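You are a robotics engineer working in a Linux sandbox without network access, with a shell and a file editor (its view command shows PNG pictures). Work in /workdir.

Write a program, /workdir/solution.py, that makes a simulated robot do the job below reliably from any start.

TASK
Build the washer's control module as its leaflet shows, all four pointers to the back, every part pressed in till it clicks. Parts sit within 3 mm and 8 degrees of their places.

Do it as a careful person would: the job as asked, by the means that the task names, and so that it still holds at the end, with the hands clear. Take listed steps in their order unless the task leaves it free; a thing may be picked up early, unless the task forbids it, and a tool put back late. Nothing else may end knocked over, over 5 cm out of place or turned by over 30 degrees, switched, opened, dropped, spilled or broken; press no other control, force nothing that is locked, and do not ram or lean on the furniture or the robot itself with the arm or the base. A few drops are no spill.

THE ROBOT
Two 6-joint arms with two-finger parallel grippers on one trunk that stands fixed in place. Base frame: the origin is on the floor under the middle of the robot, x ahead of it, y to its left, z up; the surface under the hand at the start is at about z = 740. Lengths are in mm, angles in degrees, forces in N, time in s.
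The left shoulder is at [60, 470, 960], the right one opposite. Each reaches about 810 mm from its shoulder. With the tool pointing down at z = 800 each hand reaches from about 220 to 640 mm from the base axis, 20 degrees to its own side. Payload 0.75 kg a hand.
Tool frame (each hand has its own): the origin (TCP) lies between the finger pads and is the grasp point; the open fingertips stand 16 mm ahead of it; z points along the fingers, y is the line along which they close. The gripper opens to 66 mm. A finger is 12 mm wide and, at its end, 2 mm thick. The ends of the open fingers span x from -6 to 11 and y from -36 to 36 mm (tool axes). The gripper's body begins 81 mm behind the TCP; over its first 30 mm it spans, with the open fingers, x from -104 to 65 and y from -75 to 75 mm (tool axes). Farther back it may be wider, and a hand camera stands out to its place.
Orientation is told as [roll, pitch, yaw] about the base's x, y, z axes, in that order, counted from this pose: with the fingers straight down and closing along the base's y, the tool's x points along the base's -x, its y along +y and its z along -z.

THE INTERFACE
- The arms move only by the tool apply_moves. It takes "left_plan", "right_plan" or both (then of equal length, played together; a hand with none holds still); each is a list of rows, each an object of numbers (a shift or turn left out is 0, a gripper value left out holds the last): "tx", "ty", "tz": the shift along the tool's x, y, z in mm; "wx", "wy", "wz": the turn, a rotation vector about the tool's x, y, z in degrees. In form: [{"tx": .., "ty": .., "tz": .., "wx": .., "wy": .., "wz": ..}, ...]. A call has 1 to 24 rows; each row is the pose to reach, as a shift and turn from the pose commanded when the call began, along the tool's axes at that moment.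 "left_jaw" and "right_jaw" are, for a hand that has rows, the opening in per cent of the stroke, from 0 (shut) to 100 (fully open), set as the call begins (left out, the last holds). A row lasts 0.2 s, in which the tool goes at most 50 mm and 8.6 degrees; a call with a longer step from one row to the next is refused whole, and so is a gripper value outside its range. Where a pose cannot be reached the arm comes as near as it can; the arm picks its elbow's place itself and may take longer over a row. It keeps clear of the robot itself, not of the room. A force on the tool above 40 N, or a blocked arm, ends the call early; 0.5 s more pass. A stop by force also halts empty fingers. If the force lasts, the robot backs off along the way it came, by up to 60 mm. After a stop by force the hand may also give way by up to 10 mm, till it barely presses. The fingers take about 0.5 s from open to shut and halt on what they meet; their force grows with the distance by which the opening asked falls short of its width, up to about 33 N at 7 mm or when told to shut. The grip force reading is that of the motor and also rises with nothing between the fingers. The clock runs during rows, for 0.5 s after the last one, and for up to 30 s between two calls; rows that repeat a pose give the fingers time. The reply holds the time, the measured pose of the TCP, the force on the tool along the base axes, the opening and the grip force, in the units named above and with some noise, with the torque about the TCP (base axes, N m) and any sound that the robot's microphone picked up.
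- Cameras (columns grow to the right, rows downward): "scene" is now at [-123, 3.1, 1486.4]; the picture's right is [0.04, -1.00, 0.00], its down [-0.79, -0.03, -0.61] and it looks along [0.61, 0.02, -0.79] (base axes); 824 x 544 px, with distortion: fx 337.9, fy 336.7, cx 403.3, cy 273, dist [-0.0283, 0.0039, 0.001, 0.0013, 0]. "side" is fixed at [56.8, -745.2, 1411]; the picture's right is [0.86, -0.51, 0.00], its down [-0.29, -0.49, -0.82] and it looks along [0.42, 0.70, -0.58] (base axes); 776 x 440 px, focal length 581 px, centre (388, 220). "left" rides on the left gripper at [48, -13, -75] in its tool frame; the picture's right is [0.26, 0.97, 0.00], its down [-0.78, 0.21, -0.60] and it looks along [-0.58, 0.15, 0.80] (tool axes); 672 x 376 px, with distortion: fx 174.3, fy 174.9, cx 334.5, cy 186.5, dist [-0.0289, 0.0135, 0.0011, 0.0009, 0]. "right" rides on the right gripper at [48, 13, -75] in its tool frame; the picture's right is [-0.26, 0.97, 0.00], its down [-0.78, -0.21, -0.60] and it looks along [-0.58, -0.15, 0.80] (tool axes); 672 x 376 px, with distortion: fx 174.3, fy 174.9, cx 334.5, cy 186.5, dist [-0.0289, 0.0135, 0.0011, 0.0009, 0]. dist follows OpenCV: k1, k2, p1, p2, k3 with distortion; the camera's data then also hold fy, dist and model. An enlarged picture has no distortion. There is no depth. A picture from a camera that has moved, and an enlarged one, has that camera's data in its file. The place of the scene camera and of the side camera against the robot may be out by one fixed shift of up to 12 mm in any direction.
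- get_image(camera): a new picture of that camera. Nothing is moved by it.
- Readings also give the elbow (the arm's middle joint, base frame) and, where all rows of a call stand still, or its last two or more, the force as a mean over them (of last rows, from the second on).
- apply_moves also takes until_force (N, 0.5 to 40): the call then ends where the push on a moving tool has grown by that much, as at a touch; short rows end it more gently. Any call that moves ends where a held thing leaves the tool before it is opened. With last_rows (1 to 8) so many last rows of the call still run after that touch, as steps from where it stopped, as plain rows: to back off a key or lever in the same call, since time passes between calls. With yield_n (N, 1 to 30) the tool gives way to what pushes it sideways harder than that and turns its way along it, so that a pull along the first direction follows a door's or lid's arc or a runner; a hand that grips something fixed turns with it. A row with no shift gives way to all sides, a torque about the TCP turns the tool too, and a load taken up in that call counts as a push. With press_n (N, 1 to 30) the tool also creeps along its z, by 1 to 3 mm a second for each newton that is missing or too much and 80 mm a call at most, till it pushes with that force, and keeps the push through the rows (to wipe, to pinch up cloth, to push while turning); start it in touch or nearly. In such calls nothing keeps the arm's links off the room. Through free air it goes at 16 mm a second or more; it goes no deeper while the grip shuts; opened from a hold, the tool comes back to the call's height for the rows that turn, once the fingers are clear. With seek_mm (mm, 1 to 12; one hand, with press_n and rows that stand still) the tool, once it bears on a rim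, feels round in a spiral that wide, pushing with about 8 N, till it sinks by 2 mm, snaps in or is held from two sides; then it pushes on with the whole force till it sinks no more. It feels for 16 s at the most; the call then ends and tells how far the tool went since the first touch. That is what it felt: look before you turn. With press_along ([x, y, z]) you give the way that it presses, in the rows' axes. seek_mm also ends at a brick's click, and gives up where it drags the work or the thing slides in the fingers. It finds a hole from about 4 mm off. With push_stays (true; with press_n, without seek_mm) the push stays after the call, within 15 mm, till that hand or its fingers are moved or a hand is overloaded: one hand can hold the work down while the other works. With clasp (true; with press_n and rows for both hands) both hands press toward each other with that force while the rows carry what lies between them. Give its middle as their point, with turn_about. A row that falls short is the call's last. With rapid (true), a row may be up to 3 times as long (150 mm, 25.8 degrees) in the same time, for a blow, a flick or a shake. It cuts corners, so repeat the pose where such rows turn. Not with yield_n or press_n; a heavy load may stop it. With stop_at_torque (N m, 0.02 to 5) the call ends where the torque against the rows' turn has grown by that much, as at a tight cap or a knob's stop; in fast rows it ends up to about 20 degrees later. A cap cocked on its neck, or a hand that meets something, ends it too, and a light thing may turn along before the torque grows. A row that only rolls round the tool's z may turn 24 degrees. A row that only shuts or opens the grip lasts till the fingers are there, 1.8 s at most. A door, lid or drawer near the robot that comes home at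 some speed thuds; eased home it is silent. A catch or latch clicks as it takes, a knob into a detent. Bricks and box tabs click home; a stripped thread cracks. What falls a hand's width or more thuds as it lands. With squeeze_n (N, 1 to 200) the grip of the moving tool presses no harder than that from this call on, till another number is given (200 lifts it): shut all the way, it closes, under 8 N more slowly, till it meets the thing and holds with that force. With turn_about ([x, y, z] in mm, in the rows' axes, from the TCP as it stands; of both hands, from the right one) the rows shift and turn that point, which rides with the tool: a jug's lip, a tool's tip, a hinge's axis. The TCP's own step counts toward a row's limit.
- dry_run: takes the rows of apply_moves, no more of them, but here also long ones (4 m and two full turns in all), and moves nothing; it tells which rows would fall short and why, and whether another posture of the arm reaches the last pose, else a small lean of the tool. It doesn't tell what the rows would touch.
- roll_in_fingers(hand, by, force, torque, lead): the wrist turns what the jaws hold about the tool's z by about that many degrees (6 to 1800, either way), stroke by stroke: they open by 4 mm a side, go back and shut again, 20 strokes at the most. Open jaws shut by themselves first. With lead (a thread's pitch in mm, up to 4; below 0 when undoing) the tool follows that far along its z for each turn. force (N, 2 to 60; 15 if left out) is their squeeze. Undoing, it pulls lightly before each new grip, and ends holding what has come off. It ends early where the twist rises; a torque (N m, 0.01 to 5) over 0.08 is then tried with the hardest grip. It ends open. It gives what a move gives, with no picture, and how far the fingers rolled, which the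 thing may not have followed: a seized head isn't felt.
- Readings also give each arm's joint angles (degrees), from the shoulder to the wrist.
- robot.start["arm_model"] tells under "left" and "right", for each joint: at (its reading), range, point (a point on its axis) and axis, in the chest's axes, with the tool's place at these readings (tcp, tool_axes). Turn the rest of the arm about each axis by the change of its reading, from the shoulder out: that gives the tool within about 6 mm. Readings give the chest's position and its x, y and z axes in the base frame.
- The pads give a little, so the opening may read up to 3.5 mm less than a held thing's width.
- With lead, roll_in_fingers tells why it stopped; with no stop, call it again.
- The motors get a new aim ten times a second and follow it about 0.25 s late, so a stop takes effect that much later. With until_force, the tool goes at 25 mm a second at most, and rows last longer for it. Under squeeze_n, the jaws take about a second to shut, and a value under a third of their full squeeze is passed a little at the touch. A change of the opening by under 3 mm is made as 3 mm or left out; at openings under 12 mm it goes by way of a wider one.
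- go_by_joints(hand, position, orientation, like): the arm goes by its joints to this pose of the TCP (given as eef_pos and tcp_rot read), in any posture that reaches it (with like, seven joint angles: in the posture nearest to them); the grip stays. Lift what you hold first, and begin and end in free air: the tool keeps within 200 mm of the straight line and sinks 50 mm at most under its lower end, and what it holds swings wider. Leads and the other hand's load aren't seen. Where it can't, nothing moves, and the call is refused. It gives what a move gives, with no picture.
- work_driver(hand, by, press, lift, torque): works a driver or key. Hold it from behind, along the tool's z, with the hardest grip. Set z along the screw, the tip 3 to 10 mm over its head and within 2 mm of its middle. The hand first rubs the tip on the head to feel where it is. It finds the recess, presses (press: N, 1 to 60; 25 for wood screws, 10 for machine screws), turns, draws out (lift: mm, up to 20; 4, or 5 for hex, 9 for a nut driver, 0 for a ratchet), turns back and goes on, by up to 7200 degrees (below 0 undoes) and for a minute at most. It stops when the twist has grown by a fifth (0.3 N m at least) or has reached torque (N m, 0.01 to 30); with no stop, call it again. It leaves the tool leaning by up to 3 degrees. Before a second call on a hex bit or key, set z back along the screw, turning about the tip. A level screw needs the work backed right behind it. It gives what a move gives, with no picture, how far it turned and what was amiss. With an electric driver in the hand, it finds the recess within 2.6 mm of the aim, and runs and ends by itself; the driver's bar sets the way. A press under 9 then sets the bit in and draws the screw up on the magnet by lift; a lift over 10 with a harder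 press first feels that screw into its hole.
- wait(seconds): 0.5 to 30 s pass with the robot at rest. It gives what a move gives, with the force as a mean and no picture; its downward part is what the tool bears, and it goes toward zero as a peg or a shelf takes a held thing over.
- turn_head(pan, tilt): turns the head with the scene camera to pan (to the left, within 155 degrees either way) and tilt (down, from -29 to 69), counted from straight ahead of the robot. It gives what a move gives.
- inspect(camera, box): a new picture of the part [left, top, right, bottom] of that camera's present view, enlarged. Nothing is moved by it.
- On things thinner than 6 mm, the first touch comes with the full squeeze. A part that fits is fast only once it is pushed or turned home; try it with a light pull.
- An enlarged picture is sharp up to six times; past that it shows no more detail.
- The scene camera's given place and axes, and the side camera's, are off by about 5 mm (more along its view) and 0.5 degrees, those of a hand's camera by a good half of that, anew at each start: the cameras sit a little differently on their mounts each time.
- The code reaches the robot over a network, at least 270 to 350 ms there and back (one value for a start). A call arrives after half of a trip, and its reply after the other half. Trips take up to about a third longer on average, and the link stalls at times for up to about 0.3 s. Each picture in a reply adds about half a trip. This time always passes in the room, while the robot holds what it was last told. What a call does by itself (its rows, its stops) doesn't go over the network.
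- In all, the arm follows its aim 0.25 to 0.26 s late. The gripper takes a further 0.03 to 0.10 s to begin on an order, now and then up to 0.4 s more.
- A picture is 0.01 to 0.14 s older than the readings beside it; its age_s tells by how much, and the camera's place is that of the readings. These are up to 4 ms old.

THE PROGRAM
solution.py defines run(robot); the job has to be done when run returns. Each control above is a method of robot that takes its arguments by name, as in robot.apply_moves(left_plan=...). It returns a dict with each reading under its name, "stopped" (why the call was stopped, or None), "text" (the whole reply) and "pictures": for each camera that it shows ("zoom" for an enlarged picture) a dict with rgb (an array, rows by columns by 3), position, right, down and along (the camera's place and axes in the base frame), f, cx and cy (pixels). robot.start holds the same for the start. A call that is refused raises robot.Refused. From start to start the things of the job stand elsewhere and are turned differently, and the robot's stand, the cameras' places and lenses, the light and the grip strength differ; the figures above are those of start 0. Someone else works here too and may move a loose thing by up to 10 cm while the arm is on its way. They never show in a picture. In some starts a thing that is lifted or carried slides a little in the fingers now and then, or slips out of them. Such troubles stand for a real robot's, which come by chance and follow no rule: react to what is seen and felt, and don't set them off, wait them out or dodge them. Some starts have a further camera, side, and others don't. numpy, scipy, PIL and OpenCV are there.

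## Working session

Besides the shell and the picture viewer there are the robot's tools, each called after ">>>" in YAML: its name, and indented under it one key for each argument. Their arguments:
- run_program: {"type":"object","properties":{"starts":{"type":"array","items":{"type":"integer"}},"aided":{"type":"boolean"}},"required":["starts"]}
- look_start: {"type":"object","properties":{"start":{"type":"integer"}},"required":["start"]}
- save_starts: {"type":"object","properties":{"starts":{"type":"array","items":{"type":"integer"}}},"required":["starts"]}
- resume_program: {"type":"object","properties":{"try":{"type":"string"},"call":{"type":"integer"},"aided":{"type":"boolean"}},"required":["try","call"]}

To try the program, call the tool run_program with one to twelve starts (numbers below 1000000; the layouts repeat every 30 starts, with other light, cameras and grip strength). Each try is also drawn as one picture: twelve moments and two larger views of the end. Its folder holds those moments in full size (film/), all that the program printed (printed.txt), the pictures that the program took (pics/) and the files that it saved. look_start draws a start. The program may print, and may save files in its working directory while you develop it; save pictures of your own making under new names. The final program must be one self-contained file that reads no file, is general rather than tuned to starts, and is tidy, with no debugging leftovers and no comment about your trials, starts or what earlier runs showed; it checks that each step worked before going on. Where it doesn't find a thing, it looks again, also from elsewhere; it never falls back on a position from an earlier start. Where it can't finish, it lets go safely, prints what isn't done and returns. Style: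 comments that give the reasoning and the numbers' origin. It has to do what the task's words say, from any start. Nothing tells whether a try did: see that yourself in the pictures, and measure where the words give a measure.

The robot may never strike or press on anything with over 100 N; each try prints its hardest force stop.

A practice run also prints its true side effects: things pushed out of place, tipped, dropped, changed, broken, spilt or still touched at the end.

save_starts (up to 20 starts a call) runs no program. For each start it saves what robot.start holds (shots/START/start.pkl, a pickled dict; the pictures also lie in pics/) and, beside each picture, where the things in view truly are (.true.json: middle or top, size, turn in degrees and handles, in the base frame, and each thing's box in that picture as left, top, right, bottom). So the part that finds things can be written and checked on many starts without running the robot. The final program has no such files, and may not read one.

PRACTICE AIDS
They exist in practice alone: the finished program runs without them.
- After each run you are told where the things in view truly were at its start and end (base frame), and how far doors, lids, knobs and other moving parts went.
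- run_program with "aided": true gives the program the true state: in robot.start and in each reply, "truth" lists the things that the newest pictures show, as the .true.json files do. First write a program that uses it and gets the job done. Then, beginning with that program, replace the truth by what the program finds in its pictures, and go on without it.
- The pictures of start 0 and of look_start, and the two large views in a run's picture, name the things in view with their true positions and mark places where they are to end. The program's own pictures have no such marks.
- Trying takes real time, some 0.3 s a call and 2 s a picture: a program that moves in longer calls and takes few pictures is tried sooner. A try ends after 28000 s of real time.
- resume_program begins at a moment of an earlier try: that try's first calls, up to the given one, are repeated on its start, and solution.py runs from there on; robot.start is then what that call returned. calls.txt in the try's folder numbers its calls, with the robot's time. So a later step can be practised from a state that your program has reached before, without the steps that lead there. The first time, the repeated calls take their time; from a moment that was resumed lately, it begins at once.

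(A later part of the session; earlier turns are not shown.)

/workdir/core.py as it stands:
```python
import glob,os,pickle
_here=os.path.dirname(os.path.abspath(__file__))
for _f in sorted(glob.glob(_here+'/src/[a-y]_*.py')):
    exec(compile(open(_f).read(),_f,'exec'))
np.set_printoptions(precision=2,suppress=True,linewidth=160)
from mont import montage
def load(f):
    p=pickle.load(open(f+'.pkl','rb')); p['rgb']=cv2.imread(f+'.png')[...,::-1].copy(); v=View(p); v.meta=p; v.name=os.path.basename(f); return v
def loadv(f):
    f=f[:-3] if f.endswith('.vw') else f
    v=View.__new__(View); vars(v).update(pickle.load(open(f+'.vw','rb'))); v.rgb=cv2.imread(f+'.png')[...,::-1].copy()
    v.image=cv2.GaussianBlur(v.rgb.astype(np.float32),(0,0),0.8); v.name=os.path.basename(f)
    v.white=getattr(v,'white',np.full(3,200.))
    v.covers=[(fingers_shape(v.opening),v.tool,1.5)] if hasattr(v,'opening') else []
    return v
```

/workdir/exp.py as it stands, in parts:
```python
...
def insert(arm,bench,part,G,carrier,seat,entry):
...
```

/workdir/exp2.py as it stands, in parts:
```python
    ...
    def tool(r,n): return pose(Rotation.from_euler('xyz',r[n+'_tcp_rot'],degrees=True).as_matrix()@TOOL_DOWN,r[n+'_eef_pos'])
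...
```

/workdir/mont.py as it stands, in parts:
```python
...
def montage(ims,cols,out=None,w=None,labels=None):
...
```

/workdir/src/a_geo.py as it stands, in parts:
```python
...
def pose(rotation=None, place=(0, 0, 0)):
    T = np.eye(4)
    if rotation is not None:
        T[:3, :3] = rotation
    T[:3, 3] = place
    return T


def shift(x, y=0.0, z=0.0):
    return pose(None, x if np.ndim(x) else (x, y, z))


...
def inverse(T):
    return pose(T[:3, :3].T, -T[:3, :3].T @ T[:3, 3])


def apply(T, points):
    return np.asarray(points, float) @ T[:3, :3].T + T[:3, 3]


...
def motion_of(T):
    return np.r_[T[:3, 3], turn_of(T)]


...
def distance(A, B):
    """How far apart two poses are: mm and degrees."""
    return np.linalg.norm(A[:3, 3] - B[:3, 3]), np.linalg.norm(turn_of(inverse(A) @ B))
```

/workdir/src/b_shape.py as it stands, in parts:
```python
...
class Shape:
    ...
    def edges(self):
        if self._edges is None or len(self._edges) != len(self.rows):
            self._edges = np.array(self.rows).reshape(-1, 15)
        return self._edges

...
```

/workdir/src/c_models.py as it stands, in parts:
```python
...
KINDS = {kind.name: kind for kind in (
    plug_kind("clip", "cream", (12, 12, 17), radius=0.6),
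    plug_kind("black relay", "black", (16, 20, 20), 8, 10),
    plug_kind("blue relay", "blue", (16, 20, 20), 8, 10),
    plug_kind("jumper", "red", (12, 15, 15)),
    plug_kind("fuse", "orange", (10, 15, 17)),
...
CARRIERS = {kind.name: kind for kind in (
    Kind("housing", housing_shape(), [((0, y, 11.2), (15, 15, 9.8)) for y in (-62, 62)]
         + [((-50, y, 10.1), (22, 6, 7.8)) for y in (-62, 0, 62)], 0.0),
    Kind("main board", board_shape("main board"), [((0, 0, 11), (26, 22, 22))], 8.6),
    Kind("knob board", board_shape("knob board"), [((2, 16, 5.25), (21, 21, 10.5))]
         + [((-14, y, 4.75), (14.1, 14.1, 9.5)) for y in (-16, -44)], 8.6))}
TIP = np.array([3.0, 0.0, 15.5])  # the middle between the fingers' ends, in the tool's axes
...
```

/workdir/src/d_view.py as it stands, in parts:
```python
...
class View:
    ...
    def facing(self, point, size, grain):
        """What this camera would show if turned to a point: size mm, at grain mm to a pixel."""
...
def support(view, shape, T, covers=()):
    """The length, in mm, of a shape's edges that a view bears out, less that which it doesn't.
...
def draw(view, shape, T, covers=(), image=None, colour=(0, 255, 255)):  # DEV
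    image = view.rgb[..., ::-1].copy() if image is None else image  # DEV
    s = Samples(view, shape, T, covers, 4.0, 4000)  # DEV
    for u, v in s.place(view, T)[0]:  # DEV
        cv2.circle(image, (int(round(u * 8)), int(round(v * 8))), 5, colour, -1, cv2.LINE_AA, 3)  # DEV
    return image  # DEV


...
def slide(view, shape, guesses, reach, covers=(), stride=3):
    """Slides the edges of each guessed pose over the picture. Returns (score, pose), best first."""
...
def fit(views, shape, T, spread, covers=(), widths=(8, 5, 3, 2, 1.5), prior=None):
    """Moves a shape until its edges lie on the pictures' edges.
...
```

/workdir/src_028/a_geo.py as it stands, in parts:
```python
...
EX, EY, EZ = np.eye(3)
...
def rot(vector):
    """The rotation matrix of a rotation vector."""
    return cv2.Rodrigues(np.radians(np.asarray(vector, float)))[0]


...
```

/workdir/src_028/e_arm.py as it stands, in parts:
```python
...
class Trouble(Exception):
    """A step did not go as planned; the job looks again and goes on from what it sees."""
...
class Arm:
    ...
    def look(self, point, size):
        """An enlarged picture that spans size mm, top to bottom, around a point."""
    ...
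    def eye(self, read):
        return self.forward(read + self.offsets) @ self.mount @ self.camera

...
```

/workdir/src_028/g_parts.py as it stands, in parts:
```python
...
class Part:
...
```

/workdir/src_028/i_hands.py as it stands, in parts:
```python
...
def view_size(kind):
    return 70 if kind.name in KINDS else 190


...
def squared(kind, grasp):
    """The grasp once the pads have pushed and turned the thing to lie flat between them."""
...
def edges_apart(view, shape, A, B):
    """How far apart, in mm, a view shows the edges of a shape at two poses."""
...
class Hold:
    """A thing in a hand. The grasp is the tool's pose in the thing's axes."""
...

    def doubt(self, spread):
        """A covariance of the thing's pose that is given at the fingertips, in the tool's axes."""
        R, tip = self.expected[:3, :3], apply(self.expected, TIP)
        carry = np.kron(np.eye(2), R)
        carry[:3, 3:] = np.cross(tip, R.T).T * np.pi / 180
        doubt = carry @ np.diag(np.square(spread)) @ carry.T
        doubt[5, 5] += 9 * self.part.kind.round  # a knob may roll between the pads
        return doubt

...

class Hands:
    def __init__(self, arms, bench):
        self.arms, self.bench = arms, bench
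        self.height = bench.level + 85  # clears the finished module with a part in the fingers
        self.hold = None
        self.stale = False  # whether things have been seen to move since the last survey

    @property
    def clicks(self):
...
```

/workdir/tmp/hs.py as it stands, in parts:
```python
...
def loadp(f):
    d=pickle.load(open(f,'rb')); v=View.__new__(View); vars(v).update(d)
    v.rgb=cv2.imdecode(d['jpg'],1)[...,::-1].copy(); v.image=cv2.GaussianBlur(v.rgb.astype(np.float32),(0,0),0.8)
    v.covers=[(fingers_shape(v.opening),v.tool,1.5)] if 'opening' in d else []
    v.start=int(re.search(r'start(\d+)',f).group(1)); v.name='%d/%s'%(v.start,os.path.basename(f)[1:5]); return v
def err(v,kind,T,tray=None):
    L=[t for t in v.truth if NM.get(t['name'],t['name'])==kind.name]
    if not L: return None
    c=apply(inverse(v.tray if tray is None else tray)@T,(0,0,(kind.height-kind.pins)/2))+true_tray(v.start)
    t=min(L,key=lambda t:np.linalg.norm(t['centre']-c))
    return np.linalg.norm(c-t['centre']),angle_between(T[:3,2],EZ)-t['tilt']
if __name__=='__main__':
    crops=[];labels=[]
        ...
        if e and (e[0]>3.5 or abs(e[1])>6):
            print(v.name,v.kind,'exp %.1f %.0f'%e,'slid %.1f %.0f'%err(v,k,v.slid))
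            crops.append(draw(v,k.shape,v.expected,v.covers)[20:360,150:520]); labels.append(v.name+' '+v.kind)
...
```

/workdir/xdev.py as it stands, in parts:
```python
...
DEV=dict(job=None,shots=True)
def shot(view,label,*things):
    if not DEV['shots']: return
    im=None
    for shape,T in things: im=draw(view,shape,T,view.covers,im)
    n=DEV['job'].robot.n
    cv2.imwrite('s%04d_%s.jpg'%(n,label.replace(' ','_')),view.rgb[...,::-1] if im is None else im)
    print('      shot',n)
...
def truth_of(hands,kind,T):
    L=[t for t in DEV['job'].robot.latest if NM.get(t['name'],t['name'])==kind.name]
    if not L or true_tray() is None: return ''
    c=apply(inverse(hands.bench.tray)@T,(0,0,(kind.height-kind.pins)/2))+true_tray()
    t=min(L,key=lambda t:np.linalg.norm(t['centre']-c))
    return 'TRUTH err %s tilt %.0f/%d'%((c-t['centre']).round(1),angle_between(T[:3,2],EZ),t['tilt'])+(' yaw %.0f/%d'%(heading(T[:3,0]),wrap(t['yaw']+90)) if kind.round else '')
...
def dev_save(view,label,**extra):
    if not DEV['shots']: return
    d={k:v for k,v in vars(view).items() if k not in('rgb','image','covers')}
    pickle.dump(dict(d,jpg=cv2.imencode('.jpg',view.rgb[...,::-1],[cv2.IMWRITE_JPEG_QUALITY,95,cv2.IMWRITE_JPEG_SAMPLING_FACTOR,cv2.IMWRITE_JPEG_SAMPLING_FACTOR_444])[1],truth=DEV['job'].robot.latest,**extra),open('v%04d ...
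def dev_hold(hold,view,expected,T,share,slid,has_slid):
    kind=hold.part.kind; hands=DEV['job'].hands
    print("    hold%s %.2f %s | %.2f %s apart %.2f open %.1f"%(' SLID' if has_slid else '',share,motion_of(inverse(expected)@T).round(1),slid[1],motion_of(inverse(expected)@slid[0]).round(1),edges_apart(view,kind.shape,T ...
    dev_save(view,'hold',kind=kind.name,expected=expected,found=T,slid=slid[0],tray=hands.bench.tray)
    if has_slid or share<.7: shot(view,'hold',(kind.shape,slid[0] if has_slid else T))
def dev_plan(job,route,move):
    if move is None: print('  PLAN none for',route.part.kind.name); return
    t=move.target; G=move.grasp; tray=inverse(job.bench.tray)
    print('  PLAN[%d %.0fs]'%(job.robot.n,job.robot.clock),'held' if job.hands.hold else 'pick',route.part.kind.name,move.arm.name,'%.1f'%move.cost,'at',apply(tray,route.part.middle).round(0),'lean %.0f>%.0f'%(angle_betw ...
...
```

View /workdir/tmp/o.png

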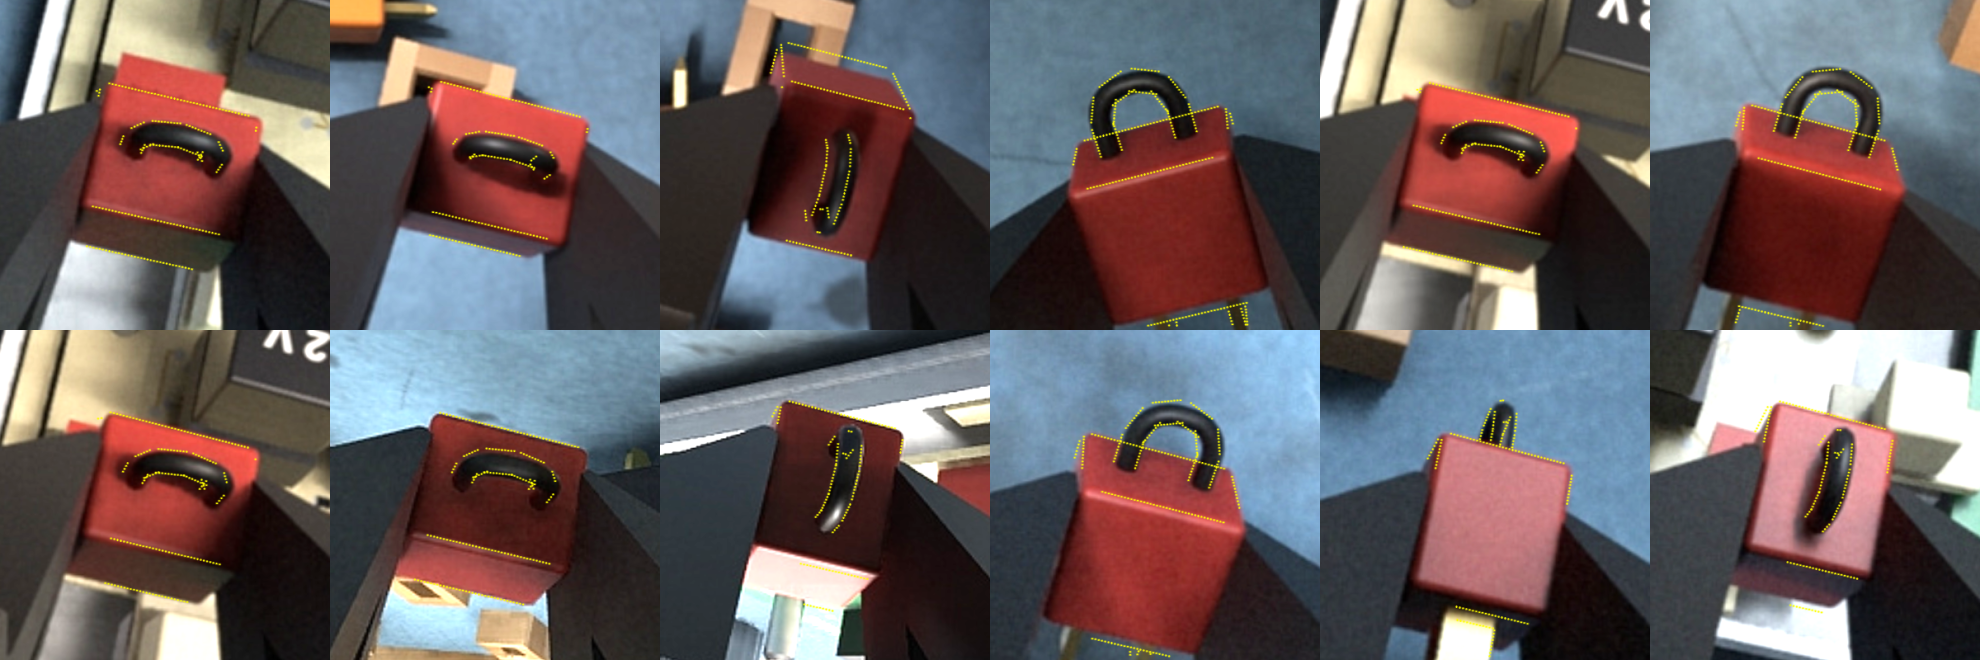

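```bash
cd /workdir && python - <<'E'
s=open('src/i_hands.py').read()
a=s.index('    def doubt(self, spread):'); b=s.index('class Hands:')
s=s[:a]+'''    def fitted(self, view, grasp, spread, widths=(8, 5, 3, 2, 1.5)):
        """Fits the thing to a view, starting from a grasp whose doubt is given at the fingertips
        in the tool's axes. Returns the support for the pose, the pose, and its share of edges."""
        kind, R, tip = self.part.kind, grasp[:3, :3], apply(grasp, TIP)
        carry = np.kron(np.eye(2), R)
        carry[:3, 3:] = np.cross(tip, R.T).T * np.pi / 180
        doubt = carry @ np.diag(np.square(spread)) @ carry.T
        doubt[5, 5] += 9 * kind.round  # a knob may roll between the pads
        T, share, _ = fit([view], kind.shape, view.tool @ inverse(grasp), doubt, widths=widths)
        return support(view, kind.shape, T), T, share

    def examine(self, view):
        """The thing's pose in a view, its share of edges, and whether it isn't held as thought."""
        kind, wide = self.part.kind, (2, 1, 2, 2, 8, 2)
        # One view tells depth poorly, so what was seen before the grip counts for much ...
        worth, T, share = self.fitted(view, self.expected, (0.7, 0.6, 0.7, 0.5, 1.2, 0.5))
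        # ... unless the edges clearly lie elsewhere. The less likely that is, the clearer it must be.
        others = [(3, self.fitted(view, self.expected, wide, (20, 14, 8, 5, 3, 2, 1.5)))]
        others += [(12, self.fitted(view, turn @ self.expected, wide)) for turn in kind.lookalikes]
        if max(found[2] for _, found in others[:1]) < 0.8:
            turns = [view.tool @ shift(TIP) @ pose(rot(EY * angle)) @ shift(-TIP)
                     @ inverse(self.expected) for angle in np.arange(-60, 61, 6)]
            others += [(10, self.fitted(view, inverse(guess) @ view.tool, wide))
                       for _, guess in slide(view, kind.shape, turns, 110, stride=4)[:4]]
        self.others = worth, T, share, others  # DEV
        margin, found = max(others, key=lambda other: other[1][0] - other[0])
        if found[0] > worth + margin + 0.1 * abs(worth) \\
                and edges_apart(view, kind.shape, T, found[1]) > 0.6:
            return found[1], found[2], True
        return T, share, False

    def check(self):
        """Looks at the thing in the fingers. Returns whether it has slid."""
        arm, kind = self.arm, self.part.kind
        if self.lost:
            raise Trouble(f"the {kind.name} has left the fingers")
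        middle = kind.middle if kind.name in KINDS else apply(self.expected, TIP)
        view = arm.look(apply(self.T, middle), view_size(kind))
        T, share, has_slid = self.examine(view)
        dev_hold(self, view, T, share, has_slid)  # DEV
        self.grasp = inverse(T) @ view.tool
        if has_slid:
            self.expected = self.grasp
        self.doubtful |= share < 0.5
        return has_slid or self.doubtful


'''+s[b:]
open('src/i_hands.py','w').write(s)
s=open('xdev.py').read()
a=s.index('def dev_hold'); b=s.index('def dev_plan')
s=s[:a]+'''def dev_hold(hold,view,T,share,has_slid):
    kind=hold.part.kind; hands=DEV['job'].hands; expected=view.tool@inverse(hold.expected); w=hold.others
    print("    hold%s %.2f %s w %.0f | %s open %.1f"%(' SLID' if has_slid else '',share,motion_of(inverse(expected)@T).round(1),w[0],[round(o[1][0]) for o in w[3]],hold.arm.opening),truth_of(hands,kind,T),truth_of(hands,kind,expected) if has_slid else '')
    dev_save(view,'hold',kind=kind.name,expected=expected,found=T,slid=T,tray=hands.bench.tray)
    if has_slid or share<.7: shot(view,'hold',(kind.shape,T))
'''+s[b:]
open('xdev.py','w').write(s)
E
cat > tmp/hs2.py <<'E'
import sys,time; sys.path.insert(0,'/workdir/tmp')
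from hs import *
cv2.setNumThreads(1)
def one(f):
    v=loadp(f)
    if v.kind not in KINDS: 
        k=CARRIERS[v.kind]
    else: k=KINDS[v.kind]
    h=Hold(None,Part(k,None),inverse(v.expected)@v.tool,10); t=time.time()
    T,share,slid=h.examine(v); w=h.others
    e=lambda T: (err(v,k,T) if v.kind in KINDS else None) or (np.nan,np.nan)
    return dict(f=f,name=v.name,kind=v.kind,T=T,share=share,slid=slid,e0=e(v.expected),e=e(T),w=w[0],e1=e(w[1]),others=[(m,o[0],o[2],e(o[1]),edges_apart(v,k.shape,w[1],o[1])) for m,o in w[3]],t=time.time()-t,move=distance(T,v.expected))
if __name__=='__main__':
    from multiprocessing import Pool
    R=Pool(2).map(one,sorted(glob.glob('runs/%s_start*/v*_hold.pkl'%sys.argv[1])))
    pickle.dump(R,open('tmp/hs.pkl','wb'))
    print('time',np.mean([r['t'] for r in R]))
    for r in R:
        if r['slid'] or r['e'][0]>4.5 or abs(r['e'][1])>6 or r['share']<.55:
            print(r['name'],r['kind'],'SLID' if r['slid'] else '','exp %.1f %.0f'%r['e0'],'-> %.1f %.0f'%r['e'],'share %.2f w %.0f'%(r['share'],r['w']),[round(o[1]) for o in r['others']],'move %.1f %.0f'%r['move'])
E
time OMP_NUM_THREADS=1 python tmp/hs2.py 028
```

```text
time 0.07954057070213978
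0/0139 housing SLID exp nan nan -> nan nan share 0.87 w 509 [652] move 2.1 0
0/0809 yellow key SLID exp nan nan -> nan nan share 0.90 w 25 [26, 8, 52, 26, 32, 22, 23, -6] move 8.0 88
0/0865 yellow key SLID exp nan nan -> nan nan share 0.77 w -9 [-3, 21, 10, 26, 15, 15, -6, -4] move 6.0 89
1/0249 housing SLID exp nan nan -> nan nan share 0.89 w 539 [817] move 3.0 1
1/0511 blue relay  exp 3.3 -11 -> 2.9 -11 share 0.92 w 54 [58, 51, 34, 51] move 1.1 0
1/0619 black relay SLID exp 2.8 -8 -> 1.5 -1 share 1.00 w 23 [62, 61, 47, 61] move 3.1 9
10/0629 blue relay SLID exp 7.2 -21 -> 1.0 0 share 0.91 w 58 [55, 56, 82, 53] move 19.2 178
10/0632 blue relay SLID exp 7.1 -178 -> 0.6 0 share 0.92 w 54 [56, 63, 85, 57] move 19.5 178
10/0648 blue relay SLID exp 7.5 -173 -> 0.7 1 share 0.94 w 51 [53, 57, 85, 50] move 19.7 178
10/0728 blue relay SLID exp 4.8 -89 -> 1.5 -1 share 0.90 w 45 [45, 54, 37, 72] move 13.6 89
10/0732 blue relay SLID exp 5.3 -89 -> 1.5 0 share 0.91 w 46 [48, 54, 23, 74] move 12.7 89
13/0272 clip SLID exp 1.0 -4 -> 1.9 -1 share 0.82 w 12 [25, -20, -20, 3, 21, 11] move 1.5 4
13/0562 black relay SLID exp 2.1 -11 -> 1.0 -0 share 0.85 w 31 [24, 40, 35, 39, 51, 51, 27, 28] move 3.0 11
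13/0662 jumper SLID exp 4.1 -61 -> 1.2 -9 share 0.87 w 11 [9, 22, 2, 22, 59, 59, 58, 10] move 5.3 52
13/0676 jumper SLID exp 5.2 -61 -> 2.6 -10 share 0.89 w 11 [11, 22, 6, 22, 54, 58, 17, 0] move 5.3 52
13/0705 jumper  exp 4.1 -6 -> 3.7 -7 share 0.79 w 42 [45, 34, 33, 35, 45, 45, 59, 43] move 0.5 1
13/0830 fuse SLID exp 9.8 -63 -> 4.2 -42 share 0.90 w -10 [-5, -10, -12, -13, 5, 6, 4, 20] move 11.8 21
13/0840 fuse  exp 5.2 -88 -> 5.0 -87 share 0.90 w 22 [22, 18, -3, 19] move 0.4 0
13/0923 green key SLID exp 0.8 -2 -> 0.7 3 share 0.91 w 22 [37, 13, 1, 10] move 0.3 6
18/0514 black relay SLID exp 2.4 -6 -> 0.7 -0 share 0.95 w 34 [64, 52, 40, 51] move 2.8 6
18/0750 green key SLID exp 2.0 -1 -> 0.6 4 share 0.95 w 15 [37, 14, 25, 31] move 1.6 5
18/1217 dial SLID exp 6.3 -2 -> 4.0 3 share 0.80 w 22 [54, 83, 50, 56, 33] move 3.8 6
19/0122 fuse SLID exp 5.9 -63 -> 5.4 -7 share 0.96 w 20 [21, 16, 2, 16, 15, 17, 21, 39] move 6.0 56
19/0125 fuse  exp 4.1 -7 -> 4.6 -7 share 0.91 w 37 [39, 23, 12, 23] move 0.6 0
19/0277 clip SLID exp 16.8 62 -> 4.8 3 share 0.89 w -5 [-10, 6, -13, -7, 7, 3, 28, 15, 28, 2] move 23.8 58
3/0118 housing SLID exp nan nan -> nan nan share 0.87 w 179 [210, 163, 309, 409, 153] move 2.3 0
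3/0272 clip SLID exp 1.4 4 -> 1.9 2 share 0.96 w 5 [23, -25, -43, 20, 8, 3] move 1.3 1
3/0689 jumper  exp 7.5 -1 -> 7.5 -1 share 0.77 w 31 [30, 28, 44, 28, 29, 29, 10, 9] move 0.6 0
3/0692 jumper SLID exp 8.5 -178 -> 1.4 1 share 0.87 w 24 [33, 28, 44, 28] move 15.3 180
3/0701 jumper SLID exp 9.1 -177 -> 2.1 1 share 0.89 w 29 [31, 29, 46, 29] move 15.2 179
3/0803 fuse SLID exp 1.1 -1 -> 2.3 6 share 0.89 w 7 [13, -2, 6, 21] move 2.1 7
3/0883 green key SLID exp 0.2 -2 -> 1.6 5 share 0.98 w 29 [40, 16, 26, 28] move 1.6 7
5/0106 jumper SLID exp 2.4 -57 -> 1.3 -2 share 0.89 w -4 [8, 6, 0, 5, 42, 43, 56, 15] move 6.5 55
5/0116 jumper SLID exp 4.7 -72 -> 1.9 -8 share 0.83 w 15 [18, 24, 20, 24, 3, 12, 47, 20] move 7.3 67
5/0373 clip SLID exp 2.6 -1 -> 1.0 1 share 0.92 w -15 [104, -11, 23, -19, -19, -26] move 3.6 3
5/0731 jumper SLID exp 0.9 -1 -> 1.1 9 share 0.86 w 24 [30, -8, 20, 3] move 1.0 10
5/0825 fuse SLID exp 1.0 1 -> 22.2 34 share 0.76 w 14 [14, 16, 8, 6, 29, 18, 27, 17] move 23.1 37
5/1226 knob SLID exp 3.6 -35 -> 1.5 -0 share 0.96 w -16 [16, 84, 84, 84, 7] move 10.4 38
6/0115 blue key SLID exp nan nan -> nan nan share 0.88 w 36 [48, 36, 17, 31] move 3.3 11
6/0137 yellow key SLID exp nan nan -> nan nan share 0.92 w 27 [36, 18, 11, 21] move 6.5 9
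6/0618 black relay SLID exp 2.2 -9 -> 0.8 -1 share 0.96 w 32 [58, 53, 37, 52] move 2.8 8
6/0723 jumper SLID exp 1.2 -8 -> 4.8 -1 share 0.89 w 41 [45, 24, 31, 25, 62, 63, 45, 34] move 3.4 7
7/0202 housing SLID exp nan nan -> nan nan share 0.93 w 609 [931] move 4.2 1
7/0629 jumper  exp 10.0 -2 -> 9.4 -1 share 0.78 w 32 [31, 34, 46, 34, 32, 32, 32, 1] move 1.0 1
7/0631 jumper SLID exp 9.2 -178 -> 1.5 0 share 0.87 w 28 [30, 33, 46, 33, 19, 40, 29, 28] move 15.9 180
7/0639 jumper SLID exp 9.4 -177 -> 6.9 -168 share 0.85 w 23 [36, 27, 39, 27] move 4.2 10
7/0758 fuse  exp 2.9 6 -> 3.4 6 share 0.73 w 36 [43, -2, 30, 2] move 0.7 0
real	0m28.025s
user	0m52.759s
sys	0m0.785s
```

```bash
cd /workdir && python - <<'E'
s=open('src/i_hands.py').read()
a=s.index('    def examine(self, view):'); b=s.index('    def check(self):')
s=s[:a]+'''    def examine(self, view):
        """The thing's pose in a view, its share of edges, and whether it isn't held as thought."""
        kind, wide = self.part.kind, (2, 1, 2, 2, 8, 2)
        # One view tells depth poorly, so what was seen before the grip counts for much ...
        worth, T, share = self.fitted(view, self.expected, (0.7, 0.6, 0.7, 0.5, 1.2, 0.5))
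        # ... unless the edges clearly lie elsewhere: the farther, the more clearly they have to.
        turns = [view.tool @ shift(TIP) @ pose(rot(EY * angle)) @ shift(-TIP)
                 @ inverse(self.expected) for angle in np.arange(-72, 73, 6)]
        guesses = [turn @ self.expected for turn in kind.lookalikes] + [
            squared(kind, inverse(guess) @ view.tool)
            for _, guess in slide(view, kind.shape, turns, 80, stride=4)[:8]]
        others = [self.fitted(view, self.expected, wide, (20, 14, 8, 5, 3, 2, 1.5))] \\
            + [self.fitted(view, guess, wide) for guess in guesses]

        def lead(other):
            body = apply(other[1], kind.middle) - apply(T, kind.middle)
            return other[0] - worth - 0.1 * abs(worth) - 6 - 1.2 * np.linalg.norm(body) \\
                - min(0.1 * distance(other[1], T)[1], 3)

        self.others = worth, T, share, others  # DEV
        found = max(others, key=lead)
        if lead(found) > 0 and edges_apart(view, kind.shape, T, found[1]) > 0.6:
            return found[1], found[2], True
        return T, share, False

'''+s[b:]
open('src/i_hands.py','w').write(s)
s=open('xdev.py').read()
s=s.replace("[round(o[1][0]) for o in w[3]]","[round(o[0]) for o in w[3]]")
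open('xdev.py','w').write(s)
s=open('tmp/hs2.py').read()
s=s.replace("[(m,o[0],o[2],e(o[1]),edges_apart(v,k.shape,w[1],o[1])) for m,o in w[3]]","[(0,o[0],o[2],e(o[1]),edges_apart(v,k.shape,w[1],o[1])) for o in w[3]]")
open('tmp/hs2.py','w').write(s)
E
time OMP_NUM_THREADS=1 python tmp/hs2.py 028
```

```text
time 0.3635112815015898
0/0139 housing SLID exp nan nan -> nan nan share 0.87 w 509 [652, 501, 656, -2, 96, -156, 81, -192, -119] move 2.1 0
0/0326 blue relay SLID exp 2.9 -1 -> 2.8 7 share 0.96 w 51 [71, 58, 47, 49, 72, 71, 78, 74, 23, 71, 31, 30] move 1.8 10
0/0809 yellow key SLID exp nan nan -> nan nan share 0.90 w 25 [26, 8, 52, 26, 31, 22, 23, 25, -6, 28, 25, 19] move 8.0 88
0/0865 yellow key SLID exp nan nan -> nan nan share 0.77 w -9 [-3, 21, 10, 26, 17, 17, -9, 15, -3, -7, -13, -4] move 6.0 89
1/0249 housing SLID exp nan nan -> nan nan share 0.89 w 539 [817, 817, 491, 816, 330, 417, 116, 74, 17] move 3.0 1
1/0511 blue relay  exp 3.3 -11 -> 2.9 -11 share 0.92 w 54 [58, 51, 34, 51, 36, 46, 59, 58, 56, 51, 46, 52] move 1.1 0
1/0619 black relay SLID exp 2.8 -8 -> 1.5 -1 share 1.00 w 23 [62, 61, 47, 61, 43, 44, 62, 62, 54, 56, 61, 43] move 3.1 9
1/0815 green key SLID exp 0.8 -3 -> 1.4 1 share 0.99 w 22 [38, 15, 20, 36, 45, 38, 38, 1, 45, 11, 38, 3] move 1.2 4
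10/0629 blue relay SLID exp 7.2 -21 -> 1.0 0 share 0.91 w 58 [55, 56, 82, 53, 55, 55, 56, 44, 24, 23, 41, 26] move 19.2 178
10/0632 blue relay SLID exp 7.1 -178 -> 0.6 0 share 0.92 w 54 [56, 63, 85, 57, 56, 56, 24, 30, 56, 23, 26, 17] move 19.5 178
10/0648 blue relay SLID exp 7.5 -173 -> 0.7 1 share 0.94 w 51 [53, 57, 85, 50, 53, 21, 54, 53, 39, 21, 26, 36] move 19.7 178
10/0728 blue relay SLID exp 4.8 -89 -> 1.5 -1 share 0.90 w 45 [45, 54, 37, 72, 45, 22, 22, 21, 45, 22, 22, 13] move 13.6 89
10/0732 blue relay SLID exp 5.3 -89 -> 1.5 0 share 0.91 w 46 [48, 54, 23, 74, 48, 21, 20, 19, 22, 47, 11, 9] move 12.7 89
10/0899 black relay SLID exp 1.5 -0 -> 2.8 3 share 0.86 w 40 [53, 55, 49, 56, 53, 54, 23, 36, 32, 24, 56, 51] move 1.4 8
10/1062 fuse SLID exp 0.5 -0 -> 2.6 11 share 0.98 w 24 [25, 32, 14, 17, 38, 19, 25, 14, 37, 38, 30, 30] move 3.4 13
13/0272 clip SLID exp 1.0 -4 -> 1.9 -1 share 0.82 w 12 [25, -20, -20, 3, 21, 11, 30, 23, -6, 23, 14, 18, 13, 23] move 1.5 4
13/0562 black relay SLID exp 2.1 -11 -> 0.9 0 share 0.85 w 31 [24, 40, 35, 39, 51, 51, 24, 27, 28, 51, 14, 24] move 3.0 11
13/0662 jumper SLID exp 4.1 -61 -> 0.9 1 share 0.87 w 11 [9, 22, 2, 22, 59, 59, 59, 10, 57, -3, 20, -14] move 7.6 62
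13/0676 jumper SLID exp 5.2 -61 -> 2.6 -10 share 0.88 w 11 [11, 22, 6, 22, 53, 57, 52, 17, 0, 22, 56, -4] move 5.3 52
13/0705 jumper  exp 4.1 -6 -> 3.7 -7 share 0.79 w 42 [45, 34, 33, 35, 45, 45, 53, 42, 45, 37, 10, 14] move 0.5 1
13/0830 fuse SLID exp 9.8 -63 -> 4.5 -40 share 0.88 w -10 [-5, -10, -12, -13, 5, 6, -7, 18, 4, 17, 15, 13] move 12.2 23
13/0840 fuse  exp 5.2 -88 -> 5.0 -87 share 0.90 w 22 [22, 18, -3, 19, 20, 19, 12, 14, 20, 25, 20, 11] move 0.4 0
13/0923 green key SLID exp 0.8 -2 -> 0.7 3 share 0.91 w 22 [37, 13, 1, 10, 35, 35, 37, 36, 34, 33, 36, 44] move 0.3 6
18/0436 blue relay SLID exp 2.2 -1 -> 1.1 0 share 0.92 w 20 [37, 35, 25, 13, 37, 18, 38, 37, 19, 23, 22, 19] move 1.4 1
18/0452 blue relay SLID exp 1.5 -0 -> 0.8 1 share 0.92 w 23 [39, 32, 31, 25, 39, 40, 36, 30, 15, -8, 12, -5] move 1.9 4
18/0514 black relay SLID exp 2.4 -6 -> 0.7 -0 share 0.95 w 34 [64, 52, 40, 51, 56, 41, 37, 64, 54, 64, 54, 54] move 2.8 6
18/0750 green key SLID exp 2.0 -1 -> 0.6 4 share 0.95 w 15 [37, 14, 25, 31, 37, 32, 33, 36, 37, 32, 41, 34] move 1.6 5
18/1217 dial SLID exp 6.3 -2 -> 4.0 3 share 0.80 w 22 [54, 84, 51, 57, 35, 86, 56, 30, 34] move 3.8 6
19/0120 fuse SLID exp 1.1 0 -> 1.6 12 share 0.83 w 18 [28, 20, 9, 20, 28, 20, 24, 28, 28, 28, 37, 37] move 0.8 12
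19/0122 fuse SLID exp 5.9 -63 -> 5.9 -0 share 0.98 w 20 [21, 16, 2, 16, 15, 23, 20, 37, 44, 13, 35, 19] move 6.5 63
19/0125 fuse  exp 4.1 -7 -> 4.6 -7 share 0.91 w 37 [39, 23, 12, 23, 38, 39, 38, 35, 39, 40, 39, 41] move 0.6 0
19/0277 clip SLID exp 16.8 62 -> 5.0 4 share 0.89 w -5 [-10, 6, -13, -7, 7, 3, 28, 15, 15, 22, 27, 0, 27, 0] move 23.9 58
19/0463 blue relay SLID exp 1.2 -0 -> 0.8 -0 share 0.98 w 28 [52, 44, 40, 29, 51, 52, 13, 14, 50, 19, 32, 18] move 1.3 1
19/0871 blue key SLID exp nan nan -> nan nan share 1.00 w 24 [40, 22, 32, 40, 41, 41, 41, 43, 11, 43, 18, 41] move 3.4 16
3/0118 housing SLID exp nan nan -> nan nan share 0.87 w 179 [210, 163, 309, 409, 175, 175, 335, 134, 205] move 2.3 0
3/0272 clip SLID exp 1.4 4 -> 1.9 2 share 0.96 w 5 [23, -25, -43, 20, 8, 3, 22, 20, 8, 7, 23, 23, 16, 14] move 1.3 1
3/0689 jumper SLID exp 7.5 -1 -> 1.1 1 share 0.87 w 31 [30, 28, 44, 28, 30, 30, 5, 30, 30, 5, -8, 11] move 15.3 179
3/0692 jumper SLID exp 8.5 -178 -> 1.4 1 share 0.87 w 24 [33, 28, 44, 28, 15, 34, 34, 10, 17, 1, 12, 7] move 15.3 180
3/0701 jumper SLID exp 9.1 -177 -> 2.1 1 share 0.89 w 29 [31, 29, 46, 29, 18, 26, 31, 32, 31, 20, 25, 11] move 15.2 179
3/0803 fuse SLID exp 1.1 -1 -> 6.1 91 share 0.88 w 7 [13, -2, 6, 21, 11, -5, 12, 13, 4, 1, 12, 2] move 12.2 91
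5/0106 jumper SLID exp 2.4 -57 -> 1.4 -2 share 0.89 w -4 [8, 6, 0, 5, 43, 43, 57, 13, 27, 57, 13, 11] move 6.5 55
5/0116 jumper SLID exp 4.7 -72 -> 0.6 -2 share 0.87 w 15 [18, 24, 20, 24, 54, 46, 4, 14, 46, 17, 29, 24] move 9.7 74
5/0373 clip SLID exp 2.6 -1 -> 1.0 1 share 0.92 w -15 [104, -11, 23, -19, -19, -26, 37, 104, 104, 34, 74, 50, 104, 31] move 3.6 3
5/1226 knob SLID exp 3.6 -35 -> 1.5 -0 share 0.96 w -16 [16, 84, 84, 84, 9, 84, 4, 3, 35] move 10.4 38
6/0618 black relay SLID exp 2.2 -9 -> 0.8 -1 share 0.96 w 32 [58, 53, 37, 52, 58, 40, 15, 58, 54, 27, 41, 29] move 2.8 8
6/0723 jumper SLID exp 1.2 -8 -> 4.7 -1 share 0.89 w 41 [45, 24, 31, 25, 62, 63, 45, 34, 34, 35, 35, 16] move 3.3 7
7/0166 blue key SLID exp nan nan -> nan nan share 1.00 w 22 [37, 18, 18, 32, 38, 38, 38, 23, 41, 35, 1, 23] move 3.0 8
7/0202 housing SLID exp nan nan -> nan nan share 0.93 w 609 [931, 930, 927, 424, 303, 286, 152, 71, 20] move 4.2 1
7/0629 jumper SLID exp 10.0 -2 -> 1.9 1 share 0.86 w 32 [31, 34, 46, 34, 31, 31, 31, 1, 32, 1, 9, 7] move 16.1 179
7/0631 jumper SLID exp 9.2 -178 -> 1.5 0 share 0.87 w 28 [30, 33, 46, 33, -13, 29, -16, -2, 30, -5, -3, 0] move 15.9 180
7/0639 jumper SLID exp 9.4 -177 -> 1.8 1 share 0.83 w 23 [36, 27, 39, 27, 37, 27, 37, 2, 23, 3, 18, 1] move 15.8 179
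7/0758 fuse  exp 2.9 6 -> 3.4 6 share 0.73 w 36 [43, -2, 30, 2, 48, 53, 49, 46, 38, 16, 36, 21] move 0.7 0
real	1m59.995s
user	3m45.588s
sys	0m5.107s
```

```bash
cd /workdir && cat > tmp/hv.py <<'E'
import sys; sys.path.insert(0,'/workdir/tmp')
from hs import *
R={r['name']:r for r in pickle.load(open('tmp/hs.pkl','rb'))}
crops=[];labels=[]
for n in sys.argv[1:]:
    r=R[n]; v=loadp(r['f']); k=KINDS[v.kind]
    big=v.facing(apply(v.expected,k.middle),42,0.105); big.rgb=cv2.convertScaleAbs(big.rgb,alpha=1.3)
    im=draw(big,k.shape,v.expected,v.covers); im=draw(big,k.shape,r['T'],v.covers,im,(255,0,255))
    crops.append(im); labels.append(n+' '+v.kind)
montage(crops,5,'tmp/o.png',400,labels)
E
python tmp/hv.py 10/1062 19/0120 3/0803 0/0326 10/0899 19/0871 7/0166 0/0809 0/0865 1/0511 13/0923 18/0750 19/0463 18/0436 1/0815
```

```text
(no output)
```

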